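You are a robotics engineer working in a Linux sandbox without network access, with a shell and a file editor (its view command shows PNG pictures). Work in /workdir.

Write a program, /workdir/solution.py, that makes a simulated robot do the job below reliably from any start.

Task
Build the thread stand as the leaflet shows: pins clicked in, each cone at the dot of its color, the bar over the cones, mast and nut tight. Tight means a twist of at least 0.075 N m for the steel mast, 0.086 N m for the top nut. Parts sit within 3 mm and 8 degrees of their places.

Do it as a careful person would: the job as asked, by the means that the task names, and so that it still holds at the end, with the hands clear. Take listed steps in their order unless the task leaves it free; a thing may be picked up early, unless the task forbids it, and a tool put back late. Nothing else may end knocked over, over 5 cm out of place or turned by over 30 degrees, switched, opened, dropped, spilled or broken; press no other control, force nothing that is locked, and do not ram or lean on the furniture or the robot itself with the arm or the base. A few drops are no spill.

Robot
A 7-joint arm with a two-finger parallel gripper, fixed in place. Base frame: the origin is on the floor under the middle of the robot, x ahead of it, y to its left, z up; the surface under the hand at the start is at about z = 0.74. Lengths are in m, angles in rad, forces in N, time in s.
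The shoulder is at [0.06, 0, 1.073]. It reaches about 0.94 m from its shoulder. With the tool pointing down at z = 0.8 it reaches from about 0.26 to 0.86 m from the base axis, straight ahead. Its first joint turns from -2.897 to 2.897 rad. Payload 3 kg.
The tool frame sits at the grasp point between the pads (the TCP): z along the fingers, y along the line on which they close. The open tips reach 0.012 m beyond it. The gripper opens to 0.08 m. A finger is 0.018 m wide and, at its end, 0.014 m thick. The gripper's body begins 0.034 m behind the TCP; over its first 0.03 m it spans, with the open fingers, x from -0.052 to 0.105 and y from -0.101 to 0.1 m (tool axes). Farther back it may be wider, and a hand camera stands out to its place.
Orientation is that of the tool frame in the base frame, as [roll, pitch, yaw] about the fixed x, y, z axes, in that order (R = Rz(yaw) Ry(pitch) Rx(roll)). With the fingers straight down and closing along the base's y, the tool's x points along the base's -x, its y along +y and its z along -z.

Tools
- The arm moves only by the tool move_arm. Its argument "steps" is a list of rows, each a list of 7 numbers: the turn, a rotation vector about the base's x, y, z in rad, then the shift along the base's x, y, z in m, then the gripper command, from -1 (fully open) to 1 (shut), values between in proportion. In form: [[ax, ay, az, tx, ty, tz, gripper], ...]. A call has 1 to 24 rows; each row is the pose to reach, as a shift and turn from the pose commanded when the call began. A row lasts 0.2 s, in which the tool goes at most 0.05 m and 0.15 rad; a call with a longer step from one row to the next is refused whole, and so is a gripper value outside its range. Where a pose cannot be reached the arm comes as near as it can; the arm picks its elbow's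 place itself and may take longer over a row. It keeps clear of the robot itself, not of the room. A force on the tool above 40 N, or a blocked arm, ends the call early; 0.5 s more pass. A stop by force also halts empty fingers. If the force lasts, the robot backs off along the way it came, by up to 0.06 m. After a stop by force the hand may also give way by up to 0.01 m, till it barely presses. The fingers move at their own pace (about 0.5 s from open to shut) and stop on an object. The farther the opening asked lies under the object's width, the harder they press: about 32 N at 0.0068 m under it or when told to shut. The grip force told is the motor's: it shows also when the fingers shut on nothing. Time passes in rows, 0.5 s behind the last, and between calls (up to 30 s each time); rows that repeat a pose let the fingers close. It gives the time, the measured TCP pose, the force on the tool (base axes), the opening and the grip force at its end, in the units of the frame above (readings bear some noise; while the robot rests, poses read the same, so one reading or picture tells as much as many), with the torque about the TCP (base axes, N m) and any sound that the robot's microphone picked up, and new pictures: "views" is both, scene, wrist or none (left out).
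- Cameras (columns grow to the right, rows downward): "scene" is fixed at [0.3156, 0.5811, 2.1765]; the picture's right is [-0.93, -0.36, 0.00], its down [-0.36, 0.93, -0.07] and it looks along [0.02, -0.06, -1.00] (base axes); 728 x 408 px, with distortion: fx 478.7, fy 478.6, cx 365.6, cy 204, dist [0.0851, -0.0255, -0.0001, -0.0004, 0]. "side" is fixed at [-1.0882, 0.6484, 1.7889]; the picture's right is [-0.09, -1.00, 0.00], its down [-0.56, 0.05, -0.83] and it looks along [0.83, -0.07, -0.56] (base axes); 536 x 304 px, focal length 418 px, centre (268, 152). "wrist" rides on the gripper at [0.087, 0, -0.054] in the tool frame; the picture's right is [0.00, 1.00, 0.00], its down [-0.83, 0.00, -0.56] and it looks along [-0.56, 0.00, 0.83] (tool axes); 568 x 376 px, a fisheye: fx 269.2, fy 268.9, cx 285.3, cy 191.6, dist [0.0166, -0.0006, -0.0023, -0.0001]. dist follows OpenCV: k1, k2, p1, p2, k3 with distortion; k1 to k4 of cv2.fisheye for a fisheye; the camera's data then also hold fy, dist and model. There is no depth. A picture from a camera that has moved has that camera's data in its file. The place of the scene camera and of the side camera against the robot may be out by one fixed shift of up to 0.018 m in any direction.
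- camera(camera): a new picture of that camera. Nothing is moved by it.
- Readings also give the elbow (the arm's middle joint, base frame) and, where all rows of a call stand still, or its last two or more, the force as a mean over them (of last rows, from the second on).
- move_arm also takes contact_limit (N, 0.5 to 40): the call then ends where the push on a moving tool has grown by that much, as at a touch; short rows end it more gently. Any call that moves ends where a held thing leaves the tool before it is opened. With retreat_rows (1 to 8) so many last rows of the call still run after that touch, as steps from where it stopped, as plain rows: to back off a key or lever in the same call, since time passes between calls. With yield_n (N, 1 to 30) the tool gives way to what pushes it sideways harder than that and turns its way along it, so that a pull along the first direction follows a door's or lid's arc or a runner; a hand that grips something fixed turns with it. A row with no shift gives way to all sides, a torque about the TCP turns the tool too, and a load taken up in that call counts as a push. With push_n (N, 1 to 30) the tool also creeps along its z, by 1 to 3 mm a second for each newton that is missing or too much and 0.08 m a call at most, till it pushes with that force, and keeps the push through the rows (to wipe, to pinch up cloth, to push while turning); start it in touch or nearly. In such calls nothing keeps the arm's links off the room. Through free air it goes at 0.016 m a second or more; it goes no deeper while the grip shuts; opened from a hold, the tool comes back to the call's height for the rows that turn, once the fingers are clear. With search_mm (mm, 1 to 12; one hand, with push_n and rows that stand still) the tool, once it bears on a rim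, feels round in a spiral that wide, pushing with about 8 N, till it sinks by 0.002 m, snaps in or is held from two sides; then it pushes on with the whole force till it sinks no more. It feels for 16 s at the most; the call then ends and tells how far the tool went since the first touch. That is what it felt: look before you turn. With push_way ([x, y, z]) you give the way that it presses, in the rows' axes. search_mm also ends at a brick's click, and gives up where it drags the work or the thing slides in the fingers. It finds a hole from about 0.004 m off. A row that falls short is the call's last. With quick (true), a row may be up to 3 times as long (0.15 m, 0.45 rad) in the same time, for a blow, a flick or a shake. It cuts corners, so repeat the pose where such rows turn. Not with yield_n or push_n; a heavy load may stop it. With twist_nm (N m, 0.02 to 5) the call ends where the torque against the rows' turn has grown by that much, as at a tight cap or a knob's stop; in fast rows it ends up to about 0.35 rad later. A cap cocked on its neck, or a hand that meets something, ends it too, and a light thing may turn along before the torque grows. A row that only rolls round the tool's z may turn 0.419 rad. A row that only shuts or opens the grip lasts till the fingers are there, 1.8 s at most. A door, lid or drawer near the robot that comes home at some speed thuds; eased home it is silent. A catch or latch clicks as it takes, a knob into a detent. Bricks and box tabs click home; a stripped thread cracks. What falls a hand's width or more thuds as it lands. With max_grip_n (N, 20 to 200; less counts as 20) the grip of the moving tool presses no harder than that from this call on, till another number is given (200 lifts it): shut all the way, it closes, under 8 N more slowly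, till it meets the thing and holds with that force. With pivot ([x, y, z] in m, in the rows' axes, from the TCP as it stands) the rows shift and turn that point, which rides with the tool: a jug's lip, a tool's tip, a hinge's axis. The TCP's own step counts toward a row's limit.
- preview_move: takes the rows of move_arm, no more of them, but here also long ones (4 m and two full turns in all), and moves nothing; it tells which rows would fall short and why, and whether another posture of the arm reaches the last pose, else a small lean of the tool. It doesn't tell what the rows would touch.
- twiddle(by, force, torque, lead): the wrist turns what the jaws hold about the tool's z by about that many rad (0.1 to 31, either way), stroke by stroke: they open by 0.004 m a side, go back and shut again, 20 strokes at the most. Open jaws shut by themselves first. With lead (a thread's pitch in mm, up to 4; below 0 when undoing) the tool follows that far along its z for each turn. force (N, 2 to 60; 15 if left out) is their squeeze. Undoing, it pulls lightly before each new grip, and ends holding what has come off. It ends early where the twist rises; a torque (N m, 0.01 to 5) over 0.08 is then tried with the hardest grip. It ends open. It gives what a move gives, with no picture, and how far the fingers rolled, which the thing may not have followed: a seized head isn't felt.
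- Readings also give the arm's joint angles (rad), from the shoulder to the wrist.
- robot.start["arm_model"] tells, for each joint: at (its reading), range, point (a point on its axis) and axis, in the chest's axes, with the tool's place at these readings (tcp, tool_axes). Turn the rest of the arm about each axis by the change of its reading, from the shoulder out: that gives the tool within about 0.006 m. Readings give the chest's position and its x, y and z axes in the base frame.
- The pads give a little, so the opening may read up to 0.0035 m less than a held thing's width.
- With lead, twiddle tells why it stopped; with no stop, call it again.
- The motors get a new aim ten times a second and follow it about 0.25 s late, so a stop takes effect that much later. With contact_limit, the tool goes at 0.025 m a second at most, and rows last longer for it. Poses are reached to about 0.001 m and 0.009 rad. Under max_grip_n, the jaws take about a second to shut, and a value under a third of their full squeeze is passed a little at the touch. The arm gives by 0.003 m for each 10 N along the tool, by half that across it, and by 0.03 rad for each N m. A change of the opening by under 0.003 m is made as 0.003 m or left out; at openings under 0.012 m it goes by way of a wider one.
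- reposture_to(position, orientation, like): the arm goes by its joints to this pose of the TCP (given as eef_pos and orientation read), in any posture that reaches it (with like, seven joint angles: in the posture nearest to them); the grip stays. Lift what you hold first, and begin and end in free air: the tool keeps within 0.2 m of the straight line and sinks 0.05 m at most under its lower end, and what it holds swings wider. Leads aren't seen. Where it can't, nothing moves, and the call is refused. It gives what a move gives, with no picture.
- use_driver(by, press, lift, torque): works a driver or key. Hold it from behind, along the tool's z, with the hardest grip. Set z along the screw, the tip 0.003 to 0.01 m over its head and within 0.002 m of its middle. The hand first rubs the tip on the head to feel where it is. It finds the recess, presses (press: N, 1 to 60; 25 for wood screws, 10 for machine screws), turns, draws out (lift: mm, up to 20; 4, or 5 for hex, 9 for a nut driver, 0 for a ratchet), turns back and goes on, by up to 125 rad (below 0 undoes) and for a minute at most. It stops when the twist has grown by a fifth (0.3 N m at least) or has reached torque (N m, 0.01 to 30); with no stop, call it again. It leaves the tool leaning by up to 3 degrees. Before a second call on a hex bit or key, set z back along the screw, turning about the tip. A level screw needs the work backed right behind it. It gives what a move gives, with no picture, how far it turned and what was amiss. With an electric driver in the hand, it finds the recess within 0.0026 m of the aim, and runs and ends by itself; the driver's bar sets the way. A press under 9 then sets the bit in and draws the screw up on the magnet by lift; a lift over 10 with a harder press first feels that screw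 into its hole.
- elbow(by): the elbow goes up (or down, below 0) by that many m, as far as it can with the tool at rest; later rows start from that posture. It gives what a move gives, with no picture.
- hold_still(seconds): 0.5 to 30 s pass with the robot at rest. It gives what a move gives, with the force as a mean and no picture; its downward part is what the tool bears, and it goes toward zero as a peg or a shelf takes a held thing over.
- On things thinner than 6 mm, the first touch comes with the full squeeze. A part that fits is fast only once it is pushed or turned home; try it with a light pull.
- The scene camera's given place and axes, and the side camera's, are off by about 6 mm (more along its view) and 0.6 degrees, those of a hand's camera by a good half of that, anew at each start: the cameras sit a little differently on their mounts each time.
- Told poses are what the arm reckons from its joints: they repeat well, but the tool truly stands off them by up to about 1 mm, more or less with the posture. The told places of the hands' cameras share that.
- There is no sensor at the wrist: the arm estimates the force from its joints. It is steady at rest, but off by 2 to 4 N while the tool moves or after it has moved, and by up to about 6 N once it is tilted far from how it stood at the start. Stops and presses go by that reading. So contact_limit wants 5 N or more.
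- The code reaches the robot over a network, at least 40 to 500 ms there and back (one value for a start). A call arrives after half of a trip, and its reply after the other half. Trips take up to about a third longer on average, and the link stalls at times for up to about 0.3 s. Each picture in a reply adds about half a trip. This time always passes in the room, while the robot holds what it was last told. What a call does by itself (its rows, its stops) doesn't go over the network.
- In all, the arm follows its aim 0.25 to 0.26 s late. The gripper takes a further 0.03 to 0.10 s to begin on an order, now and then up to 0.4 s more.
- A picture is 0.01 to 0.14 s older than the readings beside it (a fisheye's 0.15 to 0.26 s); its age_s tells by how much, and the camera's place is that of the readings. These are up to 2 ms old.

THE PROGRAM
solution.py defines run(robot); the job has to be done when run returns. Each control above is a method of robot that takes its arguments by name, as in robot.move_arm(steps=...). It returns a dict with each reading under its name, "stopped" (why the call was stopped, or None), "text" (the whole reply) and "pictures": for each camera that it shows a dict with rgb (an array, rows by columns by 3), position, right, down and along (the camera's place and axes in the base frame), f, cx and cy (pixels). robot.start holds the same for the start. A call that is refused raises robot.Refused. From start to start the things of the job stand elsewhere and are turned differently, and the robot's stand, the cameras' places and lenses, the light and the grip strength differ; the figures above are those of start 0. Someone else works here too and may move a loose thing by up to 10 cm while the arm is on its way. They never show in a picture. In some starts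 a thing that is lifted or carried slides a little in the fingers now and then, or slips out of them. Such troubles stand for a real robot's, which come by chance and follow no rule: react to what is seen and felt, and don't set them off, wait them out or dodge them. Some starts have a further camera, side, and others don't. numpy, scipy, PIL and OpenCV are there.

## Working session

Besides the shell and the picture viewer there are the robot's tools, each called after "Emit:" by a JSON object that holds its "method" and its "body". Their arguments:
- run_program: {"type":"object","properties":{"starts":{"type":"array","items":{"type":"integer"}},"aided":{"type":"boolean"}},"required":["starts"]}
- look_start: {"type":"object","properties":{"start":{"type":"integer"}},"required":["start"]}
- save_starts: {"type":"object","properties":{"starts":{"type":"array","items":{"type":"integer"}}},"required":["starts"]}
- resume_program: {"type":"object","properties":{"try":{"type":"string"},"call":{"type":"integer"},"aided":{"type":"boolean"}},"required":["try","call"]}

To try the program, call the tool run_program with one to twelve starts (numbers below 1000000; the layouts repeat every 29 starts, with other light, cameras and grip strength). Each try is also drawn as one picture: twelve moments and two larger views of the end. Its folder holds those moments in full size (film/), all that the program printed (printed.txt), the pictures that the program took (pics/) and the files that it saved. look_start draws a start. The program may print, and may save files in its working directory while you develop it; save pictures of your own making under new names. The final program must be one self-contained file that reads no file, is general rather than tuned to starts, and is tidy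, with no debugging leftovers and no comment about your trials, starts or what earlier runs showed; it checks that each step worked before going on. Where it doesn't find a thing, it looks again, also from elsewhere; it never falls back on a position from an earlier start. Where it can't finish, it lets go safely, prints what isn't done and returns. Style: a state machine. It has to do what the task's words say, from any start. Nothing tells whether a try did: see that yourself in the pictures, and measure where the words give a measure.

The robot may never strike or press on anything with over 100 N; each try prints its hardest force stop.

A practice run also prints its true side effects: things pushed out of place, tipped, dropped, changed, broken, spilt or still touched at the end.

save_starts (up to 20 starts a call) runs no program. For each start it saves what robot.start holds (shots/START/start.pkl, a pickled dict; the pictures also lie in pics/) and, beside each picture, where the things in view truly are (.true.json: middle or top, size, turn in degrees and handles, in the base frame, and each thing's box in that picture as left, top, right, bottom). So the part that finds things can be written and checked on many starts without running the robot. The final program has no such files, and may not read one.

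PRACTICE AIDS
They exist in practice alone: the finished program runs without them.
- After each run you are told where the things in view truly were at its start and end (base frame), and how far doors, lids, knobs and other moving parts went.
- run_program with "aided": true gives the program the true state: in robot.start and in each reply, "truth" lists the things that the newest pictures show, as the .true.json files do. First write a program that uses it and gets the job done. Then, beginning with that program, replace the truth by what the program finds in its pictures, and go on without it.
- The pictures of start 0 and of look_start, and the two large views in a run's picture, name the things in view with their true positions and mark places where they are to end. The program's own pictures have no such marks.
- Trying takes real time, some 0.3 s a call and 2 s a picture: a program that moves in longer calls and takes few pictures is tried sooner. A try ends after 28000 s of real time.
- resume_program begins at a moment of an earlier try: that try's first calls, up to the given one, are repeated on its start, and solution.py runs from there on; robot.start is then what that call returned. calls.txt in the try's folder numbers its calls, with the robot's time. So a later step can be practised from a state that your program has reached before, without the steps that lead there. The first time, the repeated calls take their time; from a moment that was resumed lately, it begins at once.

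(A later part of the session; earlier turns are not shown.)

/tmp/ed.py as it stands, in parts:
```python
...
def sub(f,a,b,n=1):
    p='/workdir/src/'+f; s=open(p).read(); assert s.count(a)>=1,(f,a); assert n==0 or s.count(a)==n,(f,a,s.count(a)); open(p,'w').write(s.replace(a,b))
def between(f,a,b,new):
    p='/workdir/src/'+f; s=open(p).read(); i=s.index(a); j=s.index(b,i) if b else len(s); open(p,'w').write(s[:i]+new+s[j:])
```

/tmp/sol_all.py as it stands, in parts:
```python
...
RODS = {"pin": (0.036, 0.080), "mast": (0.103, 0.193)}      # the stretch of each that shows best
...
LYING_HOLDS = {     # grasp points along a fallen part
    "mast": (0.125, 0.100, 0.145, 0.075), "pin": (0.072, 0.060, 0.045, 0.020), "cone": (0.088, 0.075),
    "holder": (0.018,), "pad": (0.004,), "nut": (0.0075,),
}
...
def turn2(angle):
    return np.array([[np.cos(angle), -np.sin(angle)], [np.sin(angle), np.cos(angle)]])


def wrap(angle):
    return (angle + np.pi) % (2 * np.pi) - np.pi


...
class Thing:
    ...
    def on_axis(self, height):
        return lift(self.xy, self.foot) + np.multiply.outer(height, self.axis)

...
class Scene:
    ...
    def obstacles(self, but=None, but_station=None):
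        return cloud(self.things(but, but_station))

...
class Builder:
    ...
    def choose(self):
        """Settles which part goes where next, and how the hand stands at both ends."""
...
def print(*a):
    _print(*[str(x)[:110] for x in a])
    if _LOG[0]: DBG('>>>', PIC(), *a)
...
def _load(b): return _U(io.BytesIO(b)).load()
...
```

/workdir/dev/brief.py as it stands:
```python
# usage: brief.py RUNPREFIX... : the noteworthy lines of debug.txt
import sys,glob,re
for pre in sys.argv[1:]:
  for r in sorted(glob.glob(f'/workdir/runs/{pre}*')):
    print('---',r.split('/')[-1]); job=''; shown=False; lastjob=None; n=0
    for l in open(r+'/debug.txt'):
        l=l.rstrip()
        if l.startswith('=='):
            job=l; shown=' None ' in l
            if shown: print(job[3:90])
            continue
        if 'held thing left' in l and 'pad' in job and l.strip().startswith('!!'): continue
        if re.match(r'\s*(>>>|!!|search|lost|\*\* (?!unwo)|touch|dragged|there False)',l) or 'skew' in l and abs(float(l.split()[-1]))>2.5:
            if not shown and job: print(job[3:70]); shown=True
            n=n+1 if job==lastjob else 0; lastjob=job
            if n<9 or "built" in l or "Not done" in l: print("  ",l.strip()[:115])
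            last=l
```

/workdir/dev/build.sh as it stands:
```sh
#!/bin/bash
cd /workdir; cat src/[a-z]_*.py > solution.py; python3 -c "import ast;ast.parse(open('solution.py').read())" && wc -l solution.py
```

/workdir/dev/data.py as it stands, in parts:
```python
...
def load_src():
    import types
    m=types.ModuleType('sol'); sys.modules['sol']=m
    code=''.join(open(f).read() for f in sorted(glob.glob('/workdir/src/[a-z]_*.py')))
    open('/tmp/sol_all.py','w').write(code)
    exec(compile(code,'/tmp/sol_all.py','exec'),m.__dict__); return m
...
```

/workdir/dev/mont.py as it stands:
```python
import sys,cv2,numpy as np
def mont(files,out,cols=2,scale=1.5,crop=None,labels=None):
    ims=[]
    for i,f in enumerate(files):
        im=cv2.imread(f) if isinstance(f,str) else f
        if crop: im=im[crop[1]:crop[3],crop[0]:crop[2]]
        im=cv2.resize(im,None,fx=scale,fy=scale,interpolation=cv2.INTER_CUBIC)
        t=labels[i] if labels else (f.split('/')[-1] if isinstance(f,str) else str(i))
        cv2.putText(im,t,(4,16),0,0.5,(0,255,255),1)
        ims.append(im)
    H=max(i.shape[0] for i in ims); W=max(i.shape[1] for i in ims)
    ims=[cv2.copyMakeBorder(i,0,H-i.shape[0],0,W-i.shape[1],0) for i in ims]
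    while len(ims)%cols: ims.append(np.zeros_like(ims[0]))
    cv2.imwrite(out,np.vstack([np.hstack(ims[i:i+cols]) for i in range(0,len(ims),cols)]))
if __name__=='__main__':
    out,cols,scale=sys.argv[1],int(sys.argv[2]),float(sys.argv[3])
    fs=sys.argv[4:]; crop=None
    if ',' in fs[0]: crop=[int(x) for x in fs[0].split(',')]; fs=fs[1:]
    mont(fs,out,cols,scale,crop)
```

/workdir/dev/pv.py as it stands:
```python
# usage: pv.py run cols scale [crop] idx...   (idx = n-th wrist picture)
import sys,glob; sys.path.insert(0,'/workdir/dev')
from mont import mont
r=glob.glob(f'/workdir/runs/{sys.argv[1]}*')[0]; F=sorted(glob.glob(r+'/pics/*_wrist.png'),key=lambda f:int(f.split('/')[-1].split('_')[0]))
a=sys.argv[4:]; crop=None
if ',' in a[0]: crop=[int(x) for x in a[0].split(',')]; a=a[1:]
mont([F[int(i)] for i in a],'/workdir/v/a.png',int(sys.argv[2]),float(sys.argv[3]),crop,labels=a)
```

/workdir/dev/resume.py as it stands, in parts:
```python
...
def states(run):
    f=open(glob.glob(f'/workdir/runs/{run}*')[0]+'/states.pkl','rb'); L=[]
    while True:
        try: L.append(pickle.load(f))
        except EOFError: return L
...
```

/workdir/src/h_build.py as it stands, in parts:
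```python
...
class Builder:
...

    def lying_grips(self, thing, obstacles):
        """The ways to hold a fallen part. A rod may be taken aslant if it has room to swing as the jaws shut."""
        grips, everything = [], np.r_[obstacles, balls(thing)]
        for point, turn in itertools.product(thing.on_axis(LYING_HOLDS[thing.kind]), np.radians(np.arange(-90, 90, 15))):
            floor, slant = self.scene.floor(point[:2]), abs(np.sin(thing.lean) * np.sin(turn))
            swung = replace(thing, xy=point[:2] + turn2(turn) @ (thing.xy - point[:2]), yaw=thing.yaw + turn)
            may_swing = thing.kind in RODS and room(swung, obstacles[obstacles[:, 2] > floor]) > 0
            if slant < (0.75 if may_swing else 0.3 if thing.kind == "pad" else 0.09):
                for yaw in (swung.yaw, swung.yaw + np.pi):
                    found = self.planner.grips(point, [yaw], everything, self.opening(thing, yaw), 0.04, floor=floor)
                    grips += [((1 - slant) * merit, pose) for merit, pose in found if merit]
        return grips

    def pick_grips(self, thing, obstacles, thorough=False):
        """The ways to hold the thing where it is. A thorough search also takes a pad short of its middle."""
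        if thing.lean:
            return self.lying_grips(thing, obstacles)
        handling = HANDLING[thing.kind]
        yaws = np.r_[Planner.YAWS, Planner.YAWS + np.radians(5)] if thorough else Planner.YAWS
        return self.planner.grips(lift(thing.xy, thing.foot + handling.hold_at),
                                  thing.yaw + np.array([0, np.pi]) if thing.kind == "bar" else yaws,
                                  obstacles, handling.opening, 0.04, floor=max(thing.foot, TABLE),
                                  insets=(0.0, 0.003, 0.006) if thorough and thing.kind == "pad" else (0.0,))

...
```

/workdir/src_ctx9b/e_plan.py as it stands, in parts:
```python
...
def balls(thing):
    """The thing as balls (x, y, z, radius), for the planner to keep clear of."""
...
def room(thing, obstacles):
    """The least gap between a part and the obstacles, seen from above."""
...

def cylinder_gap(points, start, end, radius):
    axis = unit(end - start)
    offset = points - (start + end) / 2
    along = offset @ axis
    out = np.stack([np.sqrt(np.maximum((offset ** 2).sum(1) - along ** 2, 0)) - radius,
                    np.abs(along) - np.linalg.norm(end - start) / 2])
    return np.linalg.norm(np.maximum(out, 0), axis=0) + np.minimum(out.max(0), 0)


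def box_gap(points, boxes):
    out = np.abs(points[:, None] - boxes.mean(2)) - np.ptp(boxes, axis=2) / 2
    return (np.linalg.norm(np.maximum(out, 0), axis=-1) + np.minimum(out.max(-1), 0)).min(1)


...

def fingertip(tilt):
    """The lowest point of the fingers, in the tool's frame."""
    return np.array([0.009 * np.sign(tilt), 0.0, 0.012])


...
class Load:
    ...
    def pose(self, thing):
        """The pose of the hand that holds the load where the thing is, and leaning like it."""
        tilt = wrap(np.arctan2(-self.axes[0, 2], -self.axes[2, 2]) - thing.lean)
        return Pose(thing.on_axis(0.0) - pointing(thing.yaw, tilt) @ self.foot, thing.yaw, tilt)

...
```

```bash
cd /workdir && cat src/b_view.py src/c_find.py
```

```text
# ---------------------------------------------------------------- pictures

def log_colours(picture):
    """Three logarithms for each pixel: brightness, red over blue (warmth), red over green (redness)."""
    red, green, blue = np.moveaxis(np.log(picture["rgb"].astype(np.float32) + 8), -1, 0)
    return np.dstack([(red + green + blue) / 3, red - blue, red - green])


def table_colour(picture, known=None):
    """The colour of the blue table top in this picture: the bluest large area, or the one nearest to known."""
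    upper = slice(0, int(picture["cy"] + 0.25 * picture["f"]))
    peak = picture["rgb"][upper].max(-1)
    colours = log_colours(picture)[upper][(peak > 25) & (peak < 253)]
    if known is None:
        low, high = np.percentile(colours[:, 1], [5, 20])
        return np.median(colours[(colours[:, 1] >= low) & (colours[:, 1] <= high)], 0)
    alike = colours[np.abs(colours[:, 1:] - known[1:]).max(1) < 0.06]
    return np.median(alike, 0) if len(alike) > 2000 else known


class View:
    """A picture of the hand camera, its colours taken relative to the table top in the same picture."""

    def __init__(self, picture, mount, table, gap=0.0):
        self.picture = picture
        self.gap = gap              # the free width between the fingers
        self.earlier = None         # the view from the same place before anything was touched
        self.colours = log_colours(picture) - table_colour(picture, table)
        self.explained = np.zeros(self.colours.shape[:2], np.uint8)
        self.remount(mount)

    def remount(self, mount):
        """Applies the calibration: shift and turn in the camera's own axes."""
        p = self.picture
        told = np.array([p["right"], p["down"], p["along"]], float)
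        self.position = np.asarray(p["position"], float) + mount[:3] @ told
        self.axes = Rotation.from_rotvec(mount[3:]).as_matrix() @ told

    def project(self, points):
        """Pixels of the points, and whether each shows clear of the fingers and the lens's rim."""
        p = self.picture
        x, y, z = np.moveaxis((points - self.position) @ self.axes.T, -1, 0)
        off_axis = np.maximum(np.hypot(x, y), 1e-9)
        angle = np.arctan2(off_axis, z)
        k, square = p["dist"], angle * angle
        scale = angle * (1 + square * (k[0] + square * (k[1] + square * (k[2] + square * k[3])))) / off_axis
        u, v = p["cx"] + p["f"] * x * scale, p["cy"] + p.get("fy", p["f"]) * y * scale
        rows, columns = self.colours.shape[:2]
        clear = (y < 0.23 * z) | ((y < 0.5 * z) & (np.abs(x) < 4 * self.gap * z))
        shows = (angle < 1.0) & clear & (u > 1) & (u < columns - 2) & (v > 1) & (v < rows - 2)
        return np.stack([u, v], -1), shows

    def redness(self):
        return cv2.GaussianBlur(self.colours[..., 2], (0, 0), 1.0)

    def sample(self, points):
        """Colours at the points; NaN where they don't show."""
        pixels, shows = self.project(points)
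        grid = np.resize(pixels.astype(np.float32), (shows.size // 256 + 1, 256, 2))
        colours = cv2.remap(self.colours, grid, None, cv2.INTER_LINEAR)
        colours = colours.reshape(-1, 3)[:shows.size].reshape(*shows.shape, 3)
        colours[~shows] = np.nan
        return colours

    def discount(self, things):
        """Marks the pixels that these known, round things fill."""
        self.explained[:] = 0
        for thing in things:
            pixels, shows = self.project(thing.rims)
            if shows.any():
                cv2.fillConvexPoly(self.explained, cv2.convexHull(pixels.round().astype(np.int32)), 1)

    def is_new(self, points):
        """From 0 to 1: how much the points show something that is neither known nor in the earlier view."""
        pixels, shows = self.project(points)
        columns, rows = np.moveaxis(np.where(shows[..., None], pixels, 0).round().astype(int), -1, 0)
        new = 1.0 - shows * self.explained[rows, columns]
        if self.earlier:
            change = (self.sample(points) - self.earlier.sample(points)) * [0.5, 1, 1]
            new *= ramp(np.nan_to_num(np.linalg.norm(change, axis=-1)), 0.06, 0.14)
        return new


def middle(stack):
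    """Median over the first axis that skips NaN; NaN where there is nothing else."""
    ordered = np.sort(stack, 0)
    count = np.isfinite(stack).sum(0)[None]
    low = np.take_along_axis(ordered, np.maximum(count - 1, 0) // 2, 0)
    high = np.take_along_axis(ordered, np.minimum(count // 2, len(stack) - 1), 0)
    return (low[0] + high[0]) / 2


class Plan:
    """A level plane as the views show it together. What lies in the plane is sharp, the rest fades."""

    def __init__(self, views, z, cell=0.002):
        cameras = np.array([view.position[:2] for view in views])
        self.corner, self.cell = cameras.min(0) - 0.35, cell
        columns, rows = (np.arange(0, side, cell) for side in np.ptp(cameras, axis=0) + 0.7)
        points = lift(np.dstack(np.meshgrid(columns, rows)) + self.corner, z)
        colours = np.concatenate([self.blend(views, strip) for strip in np.array_split(points, 24)])
        self.seen = np.isfinite(colours[..., 0])
        self.colours = np.nan_to_num(colours)

    @staticmethod
    def blend(views, points):
        """The colours of the points, by the views that look steeply down on them."""
        stack = np.full((len(views), *points.shape), np.nan, np.float32)
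        for view, colours in zip(views, stack):
            offset = view.position - points
            steep = np.linalg.norm(offset[..., :2], axis=-1) < 1.05 * offset[..., 2]
            colours[steep] = view.sample(points[steep])
        return middle(stack)

    def place(self, column, row):
        return self.corner + self.cell * np.array([column, row], float)


# ---------------------------------------------------------------- finding the parts

@dataclass(eq=False)
class Thing:
    kind: str
    xy: np.ndarray
    yaw: float = 0.0
    foot: float = TABLE                     # height of its underside
    colour: np.ndarray = None
    lean: float = 0.0                       # of its axis, from the upright toward its yaw
    origin: "Thing" = None                  # of a fallen part: how it stood at first

    @property
    def axis(self):
        return lift(np.sin(self.lean) * heading(self.yaw), np.cos(self.lean))

    def on_axis(self, height):
        return lift(self.xy, self.foot) + np.multiply.outer(height, self.axis)

    def at(self, along, across=0.0):
        """A point given in the thing's own axes."""
        return self.xy + np.stack(np.broadcast_arrays(along, across), -1) @ turn2(self.yaw).T

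    def own(self, xy):
        """A point of the table, in the thing's own axes."""
        return (xy - self.xy) @ turn2(self.yaw)

    def covers(self, xy, margin):
        """Whether the point lies on this base, rack, bar or leaflet, or within the margin round it."""
        along, across = self.own(xy).T
        if self.kind == "leaflet":
            return (np.abs(along) < LEAFLET_SIZE[0] / 2 + margin) & (-margin < across) & (across < 0.4)
        return (np.abs(along) < SIZE[self.kind][0] / 2 + margin) & (np.abs(across) < SIZE[self.kind][1] / 2 + margin)

    @property
    def top(self):
        return self.foot + HEIGHT[self.kind] * max(np.cos(self.lean), 0) + RADIUS.get(self.kind, 0) * np.sin(self.lean)

    @property
    def middle(self):
        return self.on_axis(HEIGHT[self.kind] / 2)

    @property
    def rims(self):
        """Points round both ends of a round part."""
        heights, radii = PROFILE[self.kind]
        across = lift(heading(self.yaw + np.pi / 2), 0.0)
        ring = circle(16) @ np.array([across, np.cross(self.axis, across)])
        return np.concatenate([self.on_axis(heights[end]) + radii[end] * ring for end in (0, -2, -1)])

    def posed(self, middle, yaw, lean):
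        """The same part in another pose."""
        foot = middle - HEIGHT[self.kind] / 2 * replace(self, yaw=yaw, lean=lean).axis
        return replace(self, xy=foot[:2], foot=foot[2], yaw=yaw, lean=lean)

    def rested(self, xy, floor, yaw, lean):
        """The same part with its middle over xy, touching the floor."""
        if not lean:
            return replace(self, xy=xy, foot=floor, yaw=yaw, lean=0.0)
        return self.posed(lift(xy, floor + underside(self.kind, np.cos(lean))), yaw, lean)


SIGHT_HEIGHT = {"pad": 0.006, "holder": 0.032, "cone": 0.113, "nut": 0.009}


def likeness(kind, ring):
    """Above 0 where a round part of this kind shows. ring(r) gives the colours round each place."""
    centre = ring(0.0)[0]
    if kind == "cone":
        tube, yarn = ring(0.009)[..., 0], ring(0.015)[..., 0]
        dimmest = np.sort(tube, 0)[1]
        return np.minimum.reduce([dimmest - centre[..., 0] - 0.6, dimmest + 0.15,
                                  tube.mean(0) - yarn.mean(0) - 0.2])
    if kind == "holder":
        rim, around = ring(0.008), ring(0.034)
        grey = rim.mean(0)
        table = np.sort(around[..., 1], 0)[2]
        return np.minimum.reduce([rim[..., 0].min(0) - centre[..., 0] - 0.4, grey[..., 0] + 0.9,
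                                  10 * (grey[..., 1] - 0.06), 10 * (0.45 - grey[..., 1]),
                                  10 * (0.3 - np.abs(grey[..., 2])), 10 * (0.14 - table)])
    if kind == "pad":
        felt, around = ring(0.019), ring(0.036)[..., 2]
        return np.minimum(felt[..., 2].min(0) - np.maximum(np.sort(around, 0)[-2], 0.1) - 0.2,
                          felt[..., 0].mean(0) - centre[..., 0] - 0.1)
    cap, around = ring(0.007), ring(0.025)[..., 2]
    return np.minimum(cap[..., 2].min(0) - np.maximum(np.sort(around, 0)[-2], 0.1) - 0.15,
                      centre[..., 0] - cap[..., 0].mean(0) + 0.3)


def sightings(view, kind, near=None, reach=0.4, foot=TABLE):
    """Places where one view shows a round part of this kind, the likeliest first."""
    cell, z = 0.002, foot + SIGHT_HEIGHT[kind]
    near = view.position[:2] if near is None else near
    steps = np.arange(-reach - 0.04, reach + 0.04, cell)
    places = np.dstack(np.meshgrid(steps, steps)) + near
    colours = view.sample(lift(places, z))

    def ring(radius):
        shifts = np.round(circle(8) * radius / cell).astype(int) if radius else [(0, 0)]
        return np.array([np.roll(colours, (-dy, -dx), (0, 1)) for dx, dy in shifts])

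    score = np.nan_to_num(likeness(kind, ring), nan=-1.0)
    score[np.abs(places - near).max(-1) > reach] = -1.0
    count, labels = cv2.connectedComponents((score > 0).astype(np.uint8))
    found = []
    for label in range(1, count):
        weights = score[labels == label]
        found.append((weights.max(), weights @ places[labels == label] / weights.sum()))
    return [xy for _, xy in sorted(found, key=lambda item: -item[0])]


def faces(view, points):
    """Whether the view looks steeply enough at the points, and has them all in the picture."""
    offset = points - view.position
    steep = np.linalg.norm(offset[..., :2], axis=-1) < -1.1 * offset[..., 2]
    return bool(np.all(steep & view.project(points)[1]))


def ramp(values, low, high):
    return np.clip((values - low) / (high - low), 0.0, 1.0)


def material(kind, colours):
    """From 0 to 1: how much the colours are those of the plate, the leaflet, the rack or the bar."""
    light, warmth, redness = np.moveaxis(colours, -1, 0)
    if kind == "rack":
        return (ramp(warmth, 0.4, 0.55) * ramp(warmth, 1.25, 1.1) * ramp(redness, 0.6, 0.5)
                * ramp(light, -0.8, -0.6))
    if kind == "bar":
        return ramp(light, -0.25, -0.6) * ramp(np.abs(redness), 0.45, 0.3) * ramp(warmth, -0.1, 0.05)
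    return ramp(light, 0.0, 0.2) * ramp(warmth, 0.06, 0.16) * ramp(warmth, 0.7, 0.55)


def table_outline(plan):
    """The corners of as much of the table top as the plan shows."""
    bare = (plan.seen & (np.abs(plan.colours[..., 1:]).max(-1) < 0.1)).astype(np.uint8)
    _, labels, stats, _ = cv2.connectedComponentsWithStats(cv2.morphologyEx(bare, cv2.MORPH_OPEN, np.ones((7, 7))))
    cells = np.argwhere(labels == 1 + stats[1:, cv2.CC_STAT_AREA].argmax())[:, ::-1]
    return cv2.convexHull((plan.corner + plan.cell * cells).astype(np.float32))


def stencils(kind, along, across):
    """Two sets of weights over a thing's own plane: on it, and on the bare table round it."""
    if kind == "leaflet":
        half_length, half_width = LEAFLET_SIZE[0] / 2, 0.012
        across = across - half_width
    else:
        half_length, half_width = np.array(SIZE[kind]) / 2
    past_end, past_side = np.abs(along) - half_length, np.abs(across) - half_width
    gap = 0.010 if kind == "rack" else 0.002
    inside = (past_end < 0) & (past_side < 0)
    ends = (past_end > gap) & (past_end < gap + 0.014) & (past_side < 0)
    sides = (past_side > gap) & (past_side < gap + 0.014) & (past_end < 0)
    if kind == "leaflet":
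        sides &= across < 0
    return inside / inside.sum(), 0.35 * ends / ends.sum() + 0.65 * sides / sides.sum()


def find_long(plan, kind, avoid=(), least=0.25):
    """The best fit of a thing's outline in a plan, or None."""
    shrink = 2
    cell = plan.cell * shrink
    stuff = material(kind, plan.colours)
    bare = ramp(np.abs(plan.colours[..., 1]), 0.25, 0.1) * (1 - stuff) * plan.seen
    for thing in avoid:
        length, width = np.array(SIZE[thing.kind]) / 2 + 0.012
        corners = thing.at(length * np.array([1, 1, -1, -1]), width * np.array([1, -1, -1, 1]))
        cv2.fillConvexPoly(stuff, np.round((corners - plan.corner) / plan.cell).astype(np.int32), 0.0)
    maps = [cv2.blur(image.astype(np.float32), (3, 3))[::shrink, ::shrink] for image in (stuff, bare)]
    half = int((0.24 if kind == "leaflet" else SIZE[kind][0] / 2 + 0.04) / cell)
    grid = np.dstack(np.meshgrid(*[np.arange(-half, half + 1) * cell] * 2))
    best, found = least, None
    for yaw in np.radians(np.arange(0, 360 if kind == "leaflet" else 180, 2)):
        weights = stencils(kind, *np.moveaxis(grid @ turn2(yaw), -1, 0))
        on, off = (cv2.filter2D(image, -1, kernel.astype(np.float32), borderType=cv2.BORDER_CONSTANT)
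                   for image, kernel in zip(maps, weights))
        _, score, _, (column, row) = cv2.minMaxLoc(on * on * off)
        if score > best:
            best, found = score, Thing(kind, plan.place(column * shrink, row * shrink), yaw)
    return found
```

```bash
cd /workdir && cat src/d_measure.py src/d_seek.py
```

```text
# ---------------------------------------------------------------- measuring them

BRIGHTNESS, REDNESS, ANY_COLOUR = np.array([1.0, 0, 0]), np.array([0, 0, 1.0]), np.ones(3)


def find_spot(view, xy, z, radius, reach, channels, least=0.3):
    """The middle of a round mark (a hole, a dot, an eyelet) within reach of xy, or None."""
    steps = np.linspace(-reach, reach, 2 * int(np.ceil(4 * reach / radius)) + 1)
    places = np.dstack(np.meshgrid(steps, steps)).reshape(-1, 1, 2) + xy
    inner = view.sample(lift(places + 0.7 * radius * circle(8), z)) * channels
    outer = view.sample(lift(places + 1.45 * radius * circle(8), z)) * channels
    step = inner - outer
    mean = step.mean(1, keepdims=True)
    contrast = np.sort((step * mean).sum(-1) / np.maximum(np.linalg.norm(mean, axis=-1), 1e-6), 1)[:, :3].mean(1)
    contrast = np.nan_to_num(contrast)
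    if contrast.max() < least:
        return None
    centre, spokes = places[contrast.argmax(), 0], circle(32)
    radii = radius * np.linspace(1.5, 0.4, 23)
    for _ in range(3):
        profile = view.sample(lift(centre + spokes[:, None] * radii[:, None], z)) * channels
        if not np.isfinite(profile).all():
            return None
        change = np.linalg.norm(profile - profile[:, :2].mean(1, keepdims=True), axis=-1)
        change /= np.maximum(change.max(1, keepdims=True), 1e-6)
        index = np.maximum((change > 0.5).argmax(1), 1)
        before, after = change[np.arange(32), index - 1], change[np.arange(32), index]
        edge = radii[index - 1] + (radii[1] - radii[0]) * (0.5 - before) / np.maximum(after - before, 1e-3)
        terms, weights = np.c_[spokes, np.ones(32)], np.ones(32)
        for _ in range(5):
            fit = np.linalg.lstsq(terms * weights[:, None], edge * weights, rcond=None)[0]
            error = np.abs(terms @ fit - edge)
            weights = 1 / np.sqrt(1 + (error / (0.1 * radius)) ** 2)
        centre = centre + fit[:2]
    is_round = 0.6 * radius < fit[2] < 1.35 * radius and np.percentile(error, 75) < 0.15 * radius
    return centre if is_round and np.abs(centre - xy).max() < reach + 0.3 * radius else None


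def measure_round(view, thing, reach=0.006):
    """Where a pad, holder, cone or nut stands, by its hole or, for the nut, by its outline."""
    if thing.kind == "nut":
        return find_spot(view, thing.xy, thing.foot + HEIGHT["nut"] / 2, RADIUS["nut"], reach, REDNESS, 0.15)
    hole = {"pad": 0.0058, "holder": 0.0049, "cone": 0.0067}[thing.kind]
    return find_spot(view, thing.xy, thing.top, hole, reach, BRIGHTNESS, 0.2)


def find_round(views, kind):
    """Round parts that stand on the table: those on which views from different places agree."""
    z = TABLE + SIGHT_HEIGHT[kind]
    seen = [(index, xy) for index, view in enumerate(views) for xy in sightings(view, kind)
            if faces(view, lift(xy, z))]
    found = []
    while seen:
        places = np.array([xy for _, xy in seen])
        close = np.linalg.norm(places[:, None] - places, axis=-1) < 0.007
        group = close[close.sum(1).argmax()]
        xy = np.median(places[group], 0)
        voters = {index for (index, _), member in zip(seen, group) if member}
        seen = [item for item in seen if np.linalg.norm(item[1] - xy) > 0.012]
        possible = sum(faces(view, lift(xy + 0.036 * circle(8), z)) for view in views)
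        spread = np.ptp([views[index].position for index in voters], axis=0).max()
        if len(voters) >= max(2, 0.4 * possible) and spread > 0.08:
            measured = [measure_round(views[index], Thing(kind, xy)) for index in voters]
            measured = np.array([place for place in measured if place is not None]).reshape(-1, 2)
            if len(measured) >= 2 and np.sort(np.linalg.norm(measured - np.median(measured, 0), axis=1))[1] < 0.002:
                found.append(Thing(kind, np.median(measured, 0)))
    return found


def fit_rigid(thing, marks):
    """The thing, shifted and turned so that its marks (own place, measured place) agree; or None."""
    while len(marks) >= 3:
        own, measured = (np.array(side) for side in zip(*marks))
        a, b = own - own.mean(0), measured - measured.mean(0)
        yaw = np.arctan2((a[:, 0] * b[:, 1] - a[:, 1] * b[:, 0]).sum(), (a * b).sum())
        fitted = Thing(thing.kind, measured.mean(0) - turn2(yaw) @ own.mean(0), yaw, thing.foot)
        errors = np.linalg.norm(fitted.at(*own.T) - measured, axis=1)
        if errors.max() < 0.0015:
            return fitted if np.ptp(own[:, 0]) > 0.1 else None
        marks = [mark for mark, error in zip(marks, errors) if error < errors.max()]
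    return None


def base_marks(view, base, reach, holes=STATIONS):
    """The colour dots and the open holes of the plate that the view shows."""
    wanted = [((x, DOT_OFFSET), 0.007, ANY_COLOUR) for x in STATIONS] + [((x, 0.0), 0.0035, BRIGHTNESS) for x in holes]
    marks = [(own, find_spot(view, base.at(*own), PLATE, radius, reach, channels)) for own, radius, channels in wanted]
    return [mark for mark in marks if mark[1] is not None]


def bar_marks(view, bar, reach):
    marks = [((x, 0.0), find_spot(view, bar.at(x), bar.top, 0.005, reach, BRIGHTNESS)) for x in STATIONS]
    return [mark for mark in marks if mark[1] is not None]


def orient_base(views, base):
    """The base, turned so that its dots lie on the side where the views show them; or None."""
    options = [Thing("base", base.xy, base.yaw + turn) for turn in (0.0, np.pi)]
    counts = [sum(len(base_marks(view, option, 0.012, ())) for view in views) for option in options]
    return options[int(np.argmax(counts))] if max(counts) >= 3 + 2 * min(counts) else None


def calibrate(views, base, mount):
    """How the camera sits on the hand, and where the base is, from the plate's marks in all views."""
    for reach in (0.014, 0.003):
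        marks = [(view, base_marks(view, base, reach)) for view in views]
        marks = [(view, np.array([own for own, _ in found]),
                  view.project(lift([xy for _, xy in found], PLATE))[0]) for view, found in marks if len(found) >= 3]
        if len(marks) < 4:
            return None

        def errors(x):
            plate = Thing("base", x[6:8], x[8])
            parts = [x[:3] / 0.02, x[3:6] / 0.05]
            for view, own, pixels in marks:
                view.remount(x[:6])
                parts.append((view.project(lift(plate.at(*own.T), PLATE))[0] - pixels).ravel())
            return np.concatenate(parts)

        result = least_squares(errors, np.r_[mount, base.xy, base.yaw], loss="soft_l1", f_scale=0.4, x_scale=0.001)
        mount, base = result.x[:6], Thing("base", result.x[6:8], result.x[8])
        for view in views:
            view.remount(mount)
    return (mount, base) if np.median(np.abs(result.fun)) < 0.6 else None


def rod_evidence(views, places, radius, low, high):
    """How well the two edges of an upright rod at each place show, from 0 to 1, over the views."""
    heights = np.linspace(low, high, 9)[:, None, None]
    offsets = np.array([-radius - 0.0015, -radius + 0.0015, radius - 0.0015, radius + 0.0015])[:, None, None]
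    total, weights = 0.0, 1e-6
    for view in views:
        way = places - view.position[:2]
        distance = np.linalg.norm(way, axis=-1)
        across = way[:, ::-1] * [-1, 1] / np.maximum(distance, 1e-6)[:, None]
        colours = view.sample(lift(np.broadcast_to(places + offsets * across, (9, 4, len(places), 2)), heights))
        steps = np.linalg.norm((colours[:, [0, 3]] - colours[:, [1, 2]]) * [1.0, 2.0, 1.0], axis=-1)
        edges = np.tanh(steps / 0.5)
        shown = np.isfinite(edges).all(1)
        sides = np.where(shown[:, None], edges, 0.0).sum(0) / np.maximum(shown.sum(0), 1)
        weight = shown.mean(0) * ramp(distance / (view.position[2] - low), 0.15, 0.35)
        total, weights = total + weight * np.sqrt(sides[0] * sides[1]), weights + weight
    return total / weights


def find_rod(views, rod, reach=0.005):
    """Where an upright rod stands, within reach of its place, from views from different sides; and the evidence."""
    steps = np.arange(-reach, reach + 1e-6, 0.0005)
    places = np.dstack(np.meshgrid(steps, steps)).reshape(-1, 2) + rod.xy
    evidence = rod_evidence(views, places, RADIUS[rod.kind], *(rod.foot + np.array(RODS[rod.kind])))
    weights = np.maximum(evidence - 0.85 * evidence.max(), 1e-9)
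    weights *= np.linalg.norm(places - places[evidence.argmax()], axis=1) < 0.003
    return weights @ places / weights.sum(), evidence.max()


def find_rods(views, rack, has_mast):
    """The rack, placed more closely by the rods that stand in it, and those rods."""
    cell, half_length, half_width = 0.001, 0.12, 0.035
    along, across = np.meshgrid(np.arange(-half_length, half_length, cell), np.arange(-half_width, half_width, cell))
    places = rack.at(along, across).reshape(-1, 2)
    views = [view for view in views if faces(view, lift(rack.xy, RACK))]
    slots = [("pin", x) for x in RACK_PINS] + [("mast", RACK_MAST)] * has_mast
    maps = {kind: rod_evidence(views, places, RADIUS[kind], IN_RACK + low, IN_RACK + high).reshape(along.shape)
            for kind, (low, high) in RODS.items()}
    shifts, turns = np.arange(-0.016, 0.0161, cell), np.radians(np.arange(-8, 8.1, 0.5))
    dx, dy, turn = np.meshgrid(shifts, shifts, np.r_[turns, turns + np.pi])
    score = -np.hypot(dx, dy)
    for kind, x in slots:
        column = np.round((dx + x * np.cos(turn) + half_length) / cell).astype(int)
        row = np.round((dy + x * np.sin(turn) + half_width) / cell).astype(int)
        score += maps[kind][row, column] ** 2
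    best = np.unravel_index(score.argmax(), score.shape)
    rack = Thing("rack", rack.at(dx[best], dy[best]), rack.yaw + turn[best])
    rods = []
    for kind, x in slots:
        xy, evidence = find_rod(views, Thing(kind, rack.at(x), foot=IN_RACK), reach=0.003)
        if evidence > 0.4:
            rods.append(Thing(kind, xy, foot=IN_RACK))
    return rack, rods


def yarn_colour(views, cone):
    samples = []
    for view in views:
        slant = np.linalg.norm(cone.xy - view.position[:2]) / (view.position[2] - cone.top)
        if 0.3 < slant < 1.2:
            samples.extend(view.sample(lift(np.tile(cone.xy, (5, 1)), cone.foot + np.linspace(0.03, 0.06, 5))))
    return middle(np.array(samples)) if samples else np.full(3, np.nan)


def plate_colour(views, base, along, across):
    points = lift(base.at(along, across) + 0.003 * circle(8), PLATE)
    return middle(np.concatenate([view.sample(points) for view in views]))


def colour_gap(yarn, dot):
    """How unlike a cone's yarn and a dot are, by hue; both are given relative to the white plate."""
    if not np.linalg.norm(yarn[1:]) > 0.3:
        return np.pi
    return abs(wrap(np.arctan2(yarn[2], yarn[1]) - np.arctan2(dot[2], dot[1])))


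def felt_pixels(view, pad):
    """Which pixels the pad fills for certain, its hole aside."""
    area = np.zeros(view.colours.shape[:2], np.uint8)
    for radius, value in ((RADIUS["pad"] + 0.002, 1), (0.011, 0)):
        rims = np.concatenate([lift(pad.xy + radius * circle(32), z) for z in (pad.foot, pad.top)])
        cv2.fillConvexPoly(area, cv2.convexHull(view.project(rims)[0].astype(np.int32)), value)
    red = cv2.erode((view.redness() > 0.35).astype(np.uint8), np.ones((5, 5), np.uint8))
    return (area & red) > 0

# ---------------------------------------------------------------- parts that have fallen

def tinted(part, colours):
    """From 0 to 1: how much the colours are those of the part."""
    light, warmth, redness = np.moveaxis(colours, -1, 0)
    if part.kind == "cone":
        return ramp(np.linalg.norm((colours - part.colour) * [0.3, 1, 1], axis=-1), 0.6, 0.4)
    if part.kind in DISCS:
        return ramp(redness, 0.25, 0.45) * ramp(warmth - redness, 0.35, 0.2)
    return ramp(light, -1.1, -0.8) * ramp(warmth, 0.05, 0.12) * ramp(warmth, 0.6, 0.45) * ramp(np.abs(redness - 0.1), 0.2, 0.12)


def outline(kind, centres, axes, camera):
    """Points round a part's outline as the camera would see it, and the way outward at each.

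    First come pairs along the sides, then two pairs where the sides would run on, then the two ends.
    """
    length = HEIGHT[kind]
    heights = np.linspace(0.002, length - 0.002, 2 if kind in DISCS else 5 + int(min(length, 0.11) / 0.012))
    radii = np.interp(np.r_[heights, 0.12 * length, 0.88 * length], *PROFILE[kind])
    across = unit(np.cross(axes, centres - camera))
    points, normals = [], []
    for (height, radius), side in itertools.product(zip([*heights, -0.015, length + 0.015], radii), (-1, 1)):
        points.append(centres + (height - length / 2) * axes + side * radius * across)
        normals.append(side * across)
    for end, radius in ((-1, PROFILE[kind][1][0]), (1, PROFILE[kind][1][-1])):
        hub = centres + end * length / 2 * axes
        ray = unit(hub - camera)
        along = (axes * ray).sum(-1, keepdims=True)
        for cosine, sine in heading(np.array([0.5, 1.05, np.pi / 2, np.pi - 1.05, np.pi - 0.5])):
            spoke = cosine * across - end * np.sign(along) * sine * np.cross(across, axes)
            # From nearly straight above, a disc's near rim hides the far one.
            hidden = (kind in DISCS) & (end * along > 0) & (((camera - hub) * spoke).sum(-1, keepdims=True) < radius)
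            points.append(hub + radius * spoke - hidden * end * length * axes)
            normals.append(unit(np.abs(along) * cosine * across + end * sine * unit(axes - along * ray)))
    return np.array(points), np.array(normals)


def outline_evidence(view, part, centres, axes, blur):
    """How well the view shows the part in each of the poses, from 0 to 1; NaN where it is out of sight."""
    points, normals = outline(part.kind, centres, axes, view.position)
    reach = np.maximum(blur, 0.005 * np.linalg.norm(points - view.position, axis=-1, keepdims=True))
    inner, outer, beyond = view.sample(points + np.multiply.outer([-1, 1, 3], reach * normals))
    step, slope = (np.tanh(np.linalg.norm((outer - other) * [1, 2, 1], axis=-1) / 0.4) for other in (inner, beyond))
    edge = step - 0.6 * slope
    shown, edge = np.isfinite(edge).mean(0), np.nan_to_num(edge)
    match = np.r_[edge[:-14], edge[-10:]].mean(0) / np.maximum(shown, 0.8)
    if part.kind in DISCS:
        core = centres + 0.65 * (points[-10:] - centres)
    else:
        core = centres + np.multiply.outer(np.linspace(-0.3, 0.3, 5) * HEIGHT[part.kind], axes)
        match -= 0.5 * np.maximum(edge[-14:-10], 0).mean(0)
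    tint = (np.nan_to_num(tinted(part, view.sample(core)), nan=0.5) * view.is_new(core)).mean(0)
    return np.where(shown > 0.6, tint * match, np.nan)


def pose_evidence(views, part, centres, axes, blur):
    """The mean evidence in the better half of the views that have the part in sight, or in the best four."""
    evidence = np.array([outline_evidence(view, part, centres, axes, blur) for view in views])
    shown = np.isfinite(evidence).sum(0)
    count = np.maximum((shown + 1) // 2, np.clip(shown, 3, 4))
    best_first = -np.sort(-np.nan_to_num(evidence), 0)
    return (best_first * (np.arange(len(views))[:, None] < count)).sum(0) / count


def underside(kind, rise):
    """How far a part reaches below its middle, when its axis has this upward share."""
    heights, radii = np.array(PROFILE[kind])
    return (np.multiply.outer(rise, HEIGHT[kind] / 2 - heights)
            + np.multiply.outer(np.sqrt(np.maximum(1 - rise ** 2, 0)), radii)).max(-1)


def resting_poses(kind, places, yaws, random):
    """For each yaw, a pose (middle, axis) in which a part could have come to rest at one of the places."""
    count = len(yaws)
    leans = [np.full(count, LYING[kind]), random.normal(LYING[kind], 0.25, count),
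             random.uniform(0, np.pi, count), np.zeros(count)]
    leans = np.choose(random.choice(4, count, p=[0.45, 0.25, 0.2, 0.1]), leans)
    axes = lift(np.sin(leans)[:, None] * heading(yaws), np.cos(leans))
    return random.choice(places, count) + np.outer(underside(kind, axes[:, 2]), UP), axes


def fit_outline(views, part, centres, axes, allowed, random, softness):
    """Breeds the poses that match the views best. Gives pairs (evidence, part), one for each place, the best first."""
    kind = part.kind
    for blur, kept, spread in ((0.0025, 150, 0.004), (0.0025, 100, 0.003), (0.002, 60, 0.002), (0.0015, 40, 0.002),
                               (0.001, 30, 0.001), (0.0, 20, 0.001), (0.0, 20, 0.0005), (0.0, 20, 0.0003), (0.0, 20, 0.0)):
        free = allowed(centres, axes)
        if not free.any():
            return []
        centres, axes = centres[free], axes[free]
        batches = [slice(first, first + 5000) for first in range(0, len(centres), 5000)]
        evidence = np.concatenate([pose_evidence(views, part, centres[batch], axes[batch], softness * blur)
                                   for batch in batches])
        chosen = []
        for index in np.argsort(-evidence)[:2000]:
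            rivals = (np.linalg.norm(centres[chosen] - centres[index], axis=1) < 0.02) & (axes[chosen] @ axes[index] > 0)
            if len(chosen) < kept and rivals.sum() < (kept // 10 if spread else 1):
                chosen.append(index)
        if not spread:
            break
        noise = random.normal(size=(2, len(chosen), 3000 // kept, 3)) * random.uniform(0, spread, (len(chosen), 3000 // kept, 1))
        noise[:, :, 0] = 0.0
        centres, axes = centres[chosen, None], axes[chosen, None]
        centres = (centres + noise[0] + noise[0, ..., :1] * axes * HEIGHT[kind] / 0.04).reshape(-1, 3)
        axes = unit(axes + noise[1] / max(HEIGHT[kind] / 2, RADIUS[kind]))
        axes[:, 1::10] *= -1
        axes = axes.reshape(-1, 3)
    return [(evidence[index], part.posed(centres[index], np.arctan2(y, x), np.arccos(z)))
            for index, (x, y, z) in zip(chosen, axes[chosen])]


def upside_down(views, part):
    """Whether a part whose outline is the same at both ends has been fitted the wrong way round."""
    def hole(height, outward):
        face, across = part.on_axis(height), lift(heading(part.yaw + np.pi / 2), 0.0)
        samples = [view.sample(face + np.outer([0.0, 0.009, -0.009], across)) for view in views
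                   if unit(view.position - face) @ outward > 0.25]
        contrasts = [np.linalg.norm(colours[0] - colours[1:].mean(0)) - 0.45 for colours in samples]
        return np.nan_to_num(contrasts).sum()

    if part.kind == "nut":
        return hole(HEIGHT["nut"], part.axis) > hole(0.0, -part.axis)
    return part.kind == "pad" and part.lean > np.pi / 2
```

```bash
cd /workdir && python3 dev/brief.py 046_start18 | grep -v unwind | head -60; cat dev/data.py; cat dev/resume.py
```

```text
--- 046_start18
mast 0.0 from [0.76 0.41] r 0.81 tilt 12/12 lean 0 merit 0.69 rel -
   ** DROP c38/p27 thud [0.7602, 0.2648, 1.0632]
   >>> c40/p27 carry: the mast slipped out of the fingers
mast 0.0 from [0.79 0.33] r 0.80 tilt -45/46 lean 91 merit 0.06 rel
   >>> c83/p56 pick: the jaws did not get hold of the mast
mast 0.0 from [0.72 0.35] r 0.75 tilt -25/66 lean 91 merit 0.28 rel
   search [  1.45   0.72 -11.38]   it sank and bears again, or is h
import sys,glob,json,pickle,cv2,numpy as np
sys.path.insert(0,'/workdir/dev')
from mont import mont
def load_src():
    import types
    m=types.ModuleType('sol'); sys.modules['sol']=m
    code=''.join(open(f).read() for f in sorted(glob.glob('/workdir/src/[a-z]_*.py')))
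    open('/tmp/sol_all.py','w').write(code)
    exec(compile(code,'/tmp/sol_all.py','exec'),m.__dict__); return m
def pic(f):
    j=json.load(open(f.replace('.png','.json'))); j['rgb']=cv2.imread(f)[...,::-1].copy(); j['file']=f; return j
def pics(run,cam='wrist'):
    return [pic(f) for f in sorted(glob.glob(f'/workdir/runs/{run}/pics/*_{cam}.png'))]
def truth(start):
    T={}
    for f in glob.glob(f'/workdir/shots/{start%29}/pics/*.true.json'):
        j=json.load(open(f)); j=j if isinstance(j,list) else j.get('things',j)
        for t in j: T[(t['name'],tuple(t['centre']))]=t
    return list(T.values())
def tobgr(c):
    L,a,b=np.moveaxis(c,-1,0); r=L+(a+b)/3; 
    im=np.exp(np.dstack([r-a,r-b,r]))*np.array([170,150,125])
    return np.nan_to_num(im).clip(0,255).astype(np.uint8)
def wrist_files(run):
    r=glob.glob(f'/workdir/runs/{run}*')[0]
    return sorted(glob.glob(r+'/pics/*_wrist.png'),key=lambda f:int(f.split('/')[-1].split('_')[0]))
def replay(S,run,n=None,survey=True):
    """Builder after explore+survey from a run's pictures"""
    import re
    r=glob.glob(f'/workdir/runs/{run}*')[0]; st=int(r.split('start')[-1])
    if n is None: n=int(re.search(r'views (\d+)',open((glob.glob(r+'/debug.txt')+[r+'/printed.txt'])[0]).read()).group(1))
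    class R: pass
    F=wrist_files(run); rb=R(); rb.start=pickle.load(open(f'/workdir/shots/{st%29}/start.pkl','rb')); rb.start['pictures']['wrist']=pic(F[0]); B=S.Builder(rb)
    P=[pic(f) for f in F[1:n+1]]; B.table=np.median([S.table_colour(p) for p in P[:6]],0)
    V=[S.View(p,B.mount,B.table) for p in P]
    B.mount,B.base=S.calibrate(V,B.find_base(V),np.zeros(6))
    B.white=S.plate_colour(V,B.base,0.09,0.03); B.dots={x:S.plate_colour(V,B.base,x,-0.04)-B.white for x in S.STATIONS}; B.views=V; B.V=V
    B.get=lambda i:S.View(pic(F[i]),B.mount,B.table)
    if survey: B.survey()
    return B
def checkpoints(S,run):
    from resume import states
    return [(n,name,S._load(blob),p) for n,name,blob,p in states(run)]
# usage: resume.py RUN [CALL [STATE] [experiment.py]] : builds solution.py that goes on from that checkpoint
import sys,pickle,glob,base64,zlib,subprocess
def states(run):
    f=open(glob.glob(f'/workdir/runs/{run}*')[0]+'/states.pkl','rb'); L=[]
    while True:
        try: L.append(pickle.load(f))
        except EOFError: return L
if __name__=='__main__':
    L=states(sys.argv[1])
    if len(sys.argv)<3: print(' '.join(f'{n}:{s[:4]}' for n,s,_,_ in L)); sys.exit()
    c=int(sys.argv[2]); want=[a for a in sys.argv[3:] if a.isupper()]
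    item=[x for x in L if x[0]<=c and (not want or x[1]==want[0])][-1]
    subprocess.run('/workdir/dev/build.sh')
    with open('/workdir/solution.py','a') as f:
        f.write('\n_RESUME = %r\n'%base64.b64encode(zlib.compress(pickle.dumps(item))))
        f.write('_ROOT = %r\n'%glob.glob(f'/workdir/runs/{sys.argv[1]}*')[0])
        for a in sys.argv[3:]:
            if a.startswith('until='): f.write(f'_UNTIL = {a[6:]}\n')
            if a.endswith('.py'): f.write(open(a).read())
    print('resume at call',item[0],item[1])
```

```bash
cd /workdir && cat > /tmp/e1.py <<'EOF'
import sys; sys.path.insert(0,'/workdir/dev')
from ed import *
between('h_build.py','    def lying_grips(self','    def pick_grips(self','''    def lying_grips(self, thing, obstacles):
        """The ways to hold a fallen part. A rod may be taken aslant if it has room to swing as the jaws shut."""
        grips, everything = [], np.r_[obstacles, balls(thing)]
        for point in thing.on_axis(LYING_HOLDS[thing.kind]):
            floor = self.scene.floor(point[:2])
            walls = obstacles[obstacles[:, 2] > floor]
            for turn in np.radians(np.arange(-90, 90, 15)):
                slant = abs(np.sin(thing.lean) * np.sin(turn))
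                may_swing = thing.kind in RODS and swings_freely(thing, point[:2], turn, walls)
                if slant >= (0.75 if may_swing else 0.3 if thing.kind == "pad" else 0.09):
                    continue
                for yaw in (thing.yaw + turn, thing.yaw + turn + np.pi):
                    opening = self.opening(thing, yaw)
                    found = self.planner.grips(point, [yaw], everything, opening, 0.04, floor=floor)
                    grips += [((1 - slant) * merit, pose) for merit, pose in found
                              if merit and not between_jaws(pose, opening, walls)]
        return grips

''')
sub('e_plan.py','''def cylinder_gap(points''','''def swings_freely(thing, pivot, angle, obstacles):
    """Whether a lying part can turn by the angle about the pivot, without pushing any of the obstacles."""
    least = min(0.0, room(thing, obstacles))
    return all(room(replace(thing, xy=pivot + turn2(turn) @ (thing.xy - pivot), yaw=thing.yaw + turn), obstacles) >= least
               for turn in np.linspace(0, angle, 10)[1:])


def cylinder_gap(points''')
sub('e_plan.py','''def fingertip(tilt):''','''def between_jaws(pose, opening, obstacles):
    """Whether the jaws would shut on any of the obstacles."""
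    inside = np.array([[(-0.010, 0.010), (-opening / 2, opening / 2), (-0.034, 0.012)]])
    return bool(np.any(box_gap((obstacles[:, :3] - pose.position) @ pose.axes, inside) < obstacles[:, 3]))


def fingertip(tilt):''')
EOF
python3 /tmp/e1.py && dev/build.sh && python3 dev/resume.py 046_start18 && grep -n "refit\|==" runs/046_start18/debug.txt | cut -c1-200
```

```text
2629 solution.py
0:EXPL 25:CHOO 25:INSP 29:PICK 37:CARR 40:RECO 44:SURV 69:SEEK 74:CHOO 74:PICK 83:RECO 87:SURV 112:SEEK 117:CHOO 117:PICK 127:CARR 131:FIT 142:TIGH 163:VERI 164:CHOO
4:== mast 0.0 from [0.76 0.41] r 0.81 tilt 12/12 lean 0 merit 0.69 rel -0 -> 15 
16:  refit 0.5489 ([0.7163, 0.2379, 0.7807], ([-129.52,   90.5 ]))
18:== mast 0.0 from [0.79 0.33] r 0.80 tilt -45/46 lean 91 merit 0.06 rel -124 -> 52 
27:  refit 0.5553 ([0.7057, 0.2419, 0.7803], ([-95.92,  90.21]))
29:== mast 0.0 from [0.72 0.35] r 0.75 tilt -25/66 lean 91 merit 0.28 rel -124 -> 93 
```

```bash
cd /workdir && cat > /tmp/t1.py <<'EOF'
import sys,time; sys.path.insert(0,'/workdir/dev')
from data import *
S=load_src()
for run in ['046_start18','046_start1','046_start12','046_start28','046_start3','046_start7']:
    run=[r for r in glob.glob('/workdir/runs/'+run) ][0].split('/')[-1]
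    f=open(f'/workdir/runs/{run}/states.pkl','rb'); L=[]
    while True:
        try: L.append(pickle.load(f))
        except EOFError: break
    for n,name,blob,p in L:
        b=S._load(blob)
        if name=='CHOOSE' and any(t.lean for t in b.scene.loose):
            t=time.time()
            try: r=b.choose()
            except S.Setback as e: r=e
            print(run,n,r,round(time.time()-t,1))
EOF
python3 /tmp/t1.py
```

```text
046_start18 74 no mast is to be seen 17.4
== mast 0.0 from [0.72 0.35] r 0.75 tilt -25/66 lean 91 merit 0.28 rel -124 -> 93 
046_start18 117 State.PICK 0.8
```

```bash
cd /workdir && cat > /tmp/t2.py <<'EOF'
import sys,time; sys.path.insert(0,'/workdir/dev')
from data import *
S=load_src()
f=open(f'/workdir/runs/046_start18/states.pkl','rb'); L=[]
while True:
    try: L.append(pickle.load(f))
    except EOFError: break
n,name,blob,p=[x for x in L if x[0]==74 and x[1]=='CHOOSE'][0]
b=S._load(blob)
m=[t for t in b.scene.loose if t.lean][0]
print(m, m.middle, b.scene.rack, b.scene.leaflet)
for t in b.scene.loose: print(t.kind,t.xy)
ob=b.scene.obstacles(but=m)
for d in (0,0.002,0.005):
    b.planner.daring=d
    g=b.lying_grips(m,ob)
    print('daring',d,len(g))
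    for me,po in sorted(g,key=lambda x:-x[0])[:10]: print('  ',round(me,2),po.position,np.degrees(S.wrap(po.yaw-m.yaw)).round(),np.degrees(po.tilt).round())
import matplotlib; matplotlib.use('Agg')
EOF
python3 /tmp/t2.py; python3 dev/pv.py 046_start18 2 1.5 51 52 53 54
```

```text
Thing(kind='mast', xy=array([0.79, 0.32]), yaw=np.float64(-2.2604882090278346), foot=np.float64(0.7822079498588373), colour=None, lean=np.float64(1.5812683023068625), origin=Thing(kind='mast', xy=array([0.76, 0.41]), yaw=0.0, foot=0.746, colour=None, lean=0.0, origin=None)) [0.72 0.24 0.78] Thing(kind='rack', xy=array([0.74, 0.32]), yaw=np.float64(1.3962634015954636), foot=0.74, colour=None, lean=0.0, origin=None) Thing(kind='leaflet', xy=array([0.84, 0.01]), yaw=np.float64(4.642575810304916), foot=0.74, colour=None, lean=0.0, origin=None)
bar [ 0.42 -0.01]
pin [0.73 0.23]
pin [0.73 0.28]
pin [0.74 0.32]
pin [0.75 0.36]
cone [ 0.76 -0.24]
cone [ 0.57 -0.24]
cone [ 0.66 -0.35]
cone [ 0.57 -0.32]
cone [ 0.41 -0.28]
cone [ 0.46 -0.35]
pad [0.48 0.05]
pad [0.55 0.43]
pad [0.5  0.25]
pad [0.4  0.43]
holder [ 0.5  -0.08]
holder [ 0.48 -0.16]
holder [0.42 0.18]
holder [0.35 0.34]
nut [ 0.37 -0.07]
mast [0.79 0.32]
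daring 0 0
daring 0.002 0
daring 0.005 0Traceback (most recent call last):
  File "/tmp/t2.py", line 19, in <module>
    import matplotlib; matplotlib.use('Agg')
    ^^^^^^^^^^^^^^^^^
ModuleNotFoundError: No module named 'matplotlib'
```

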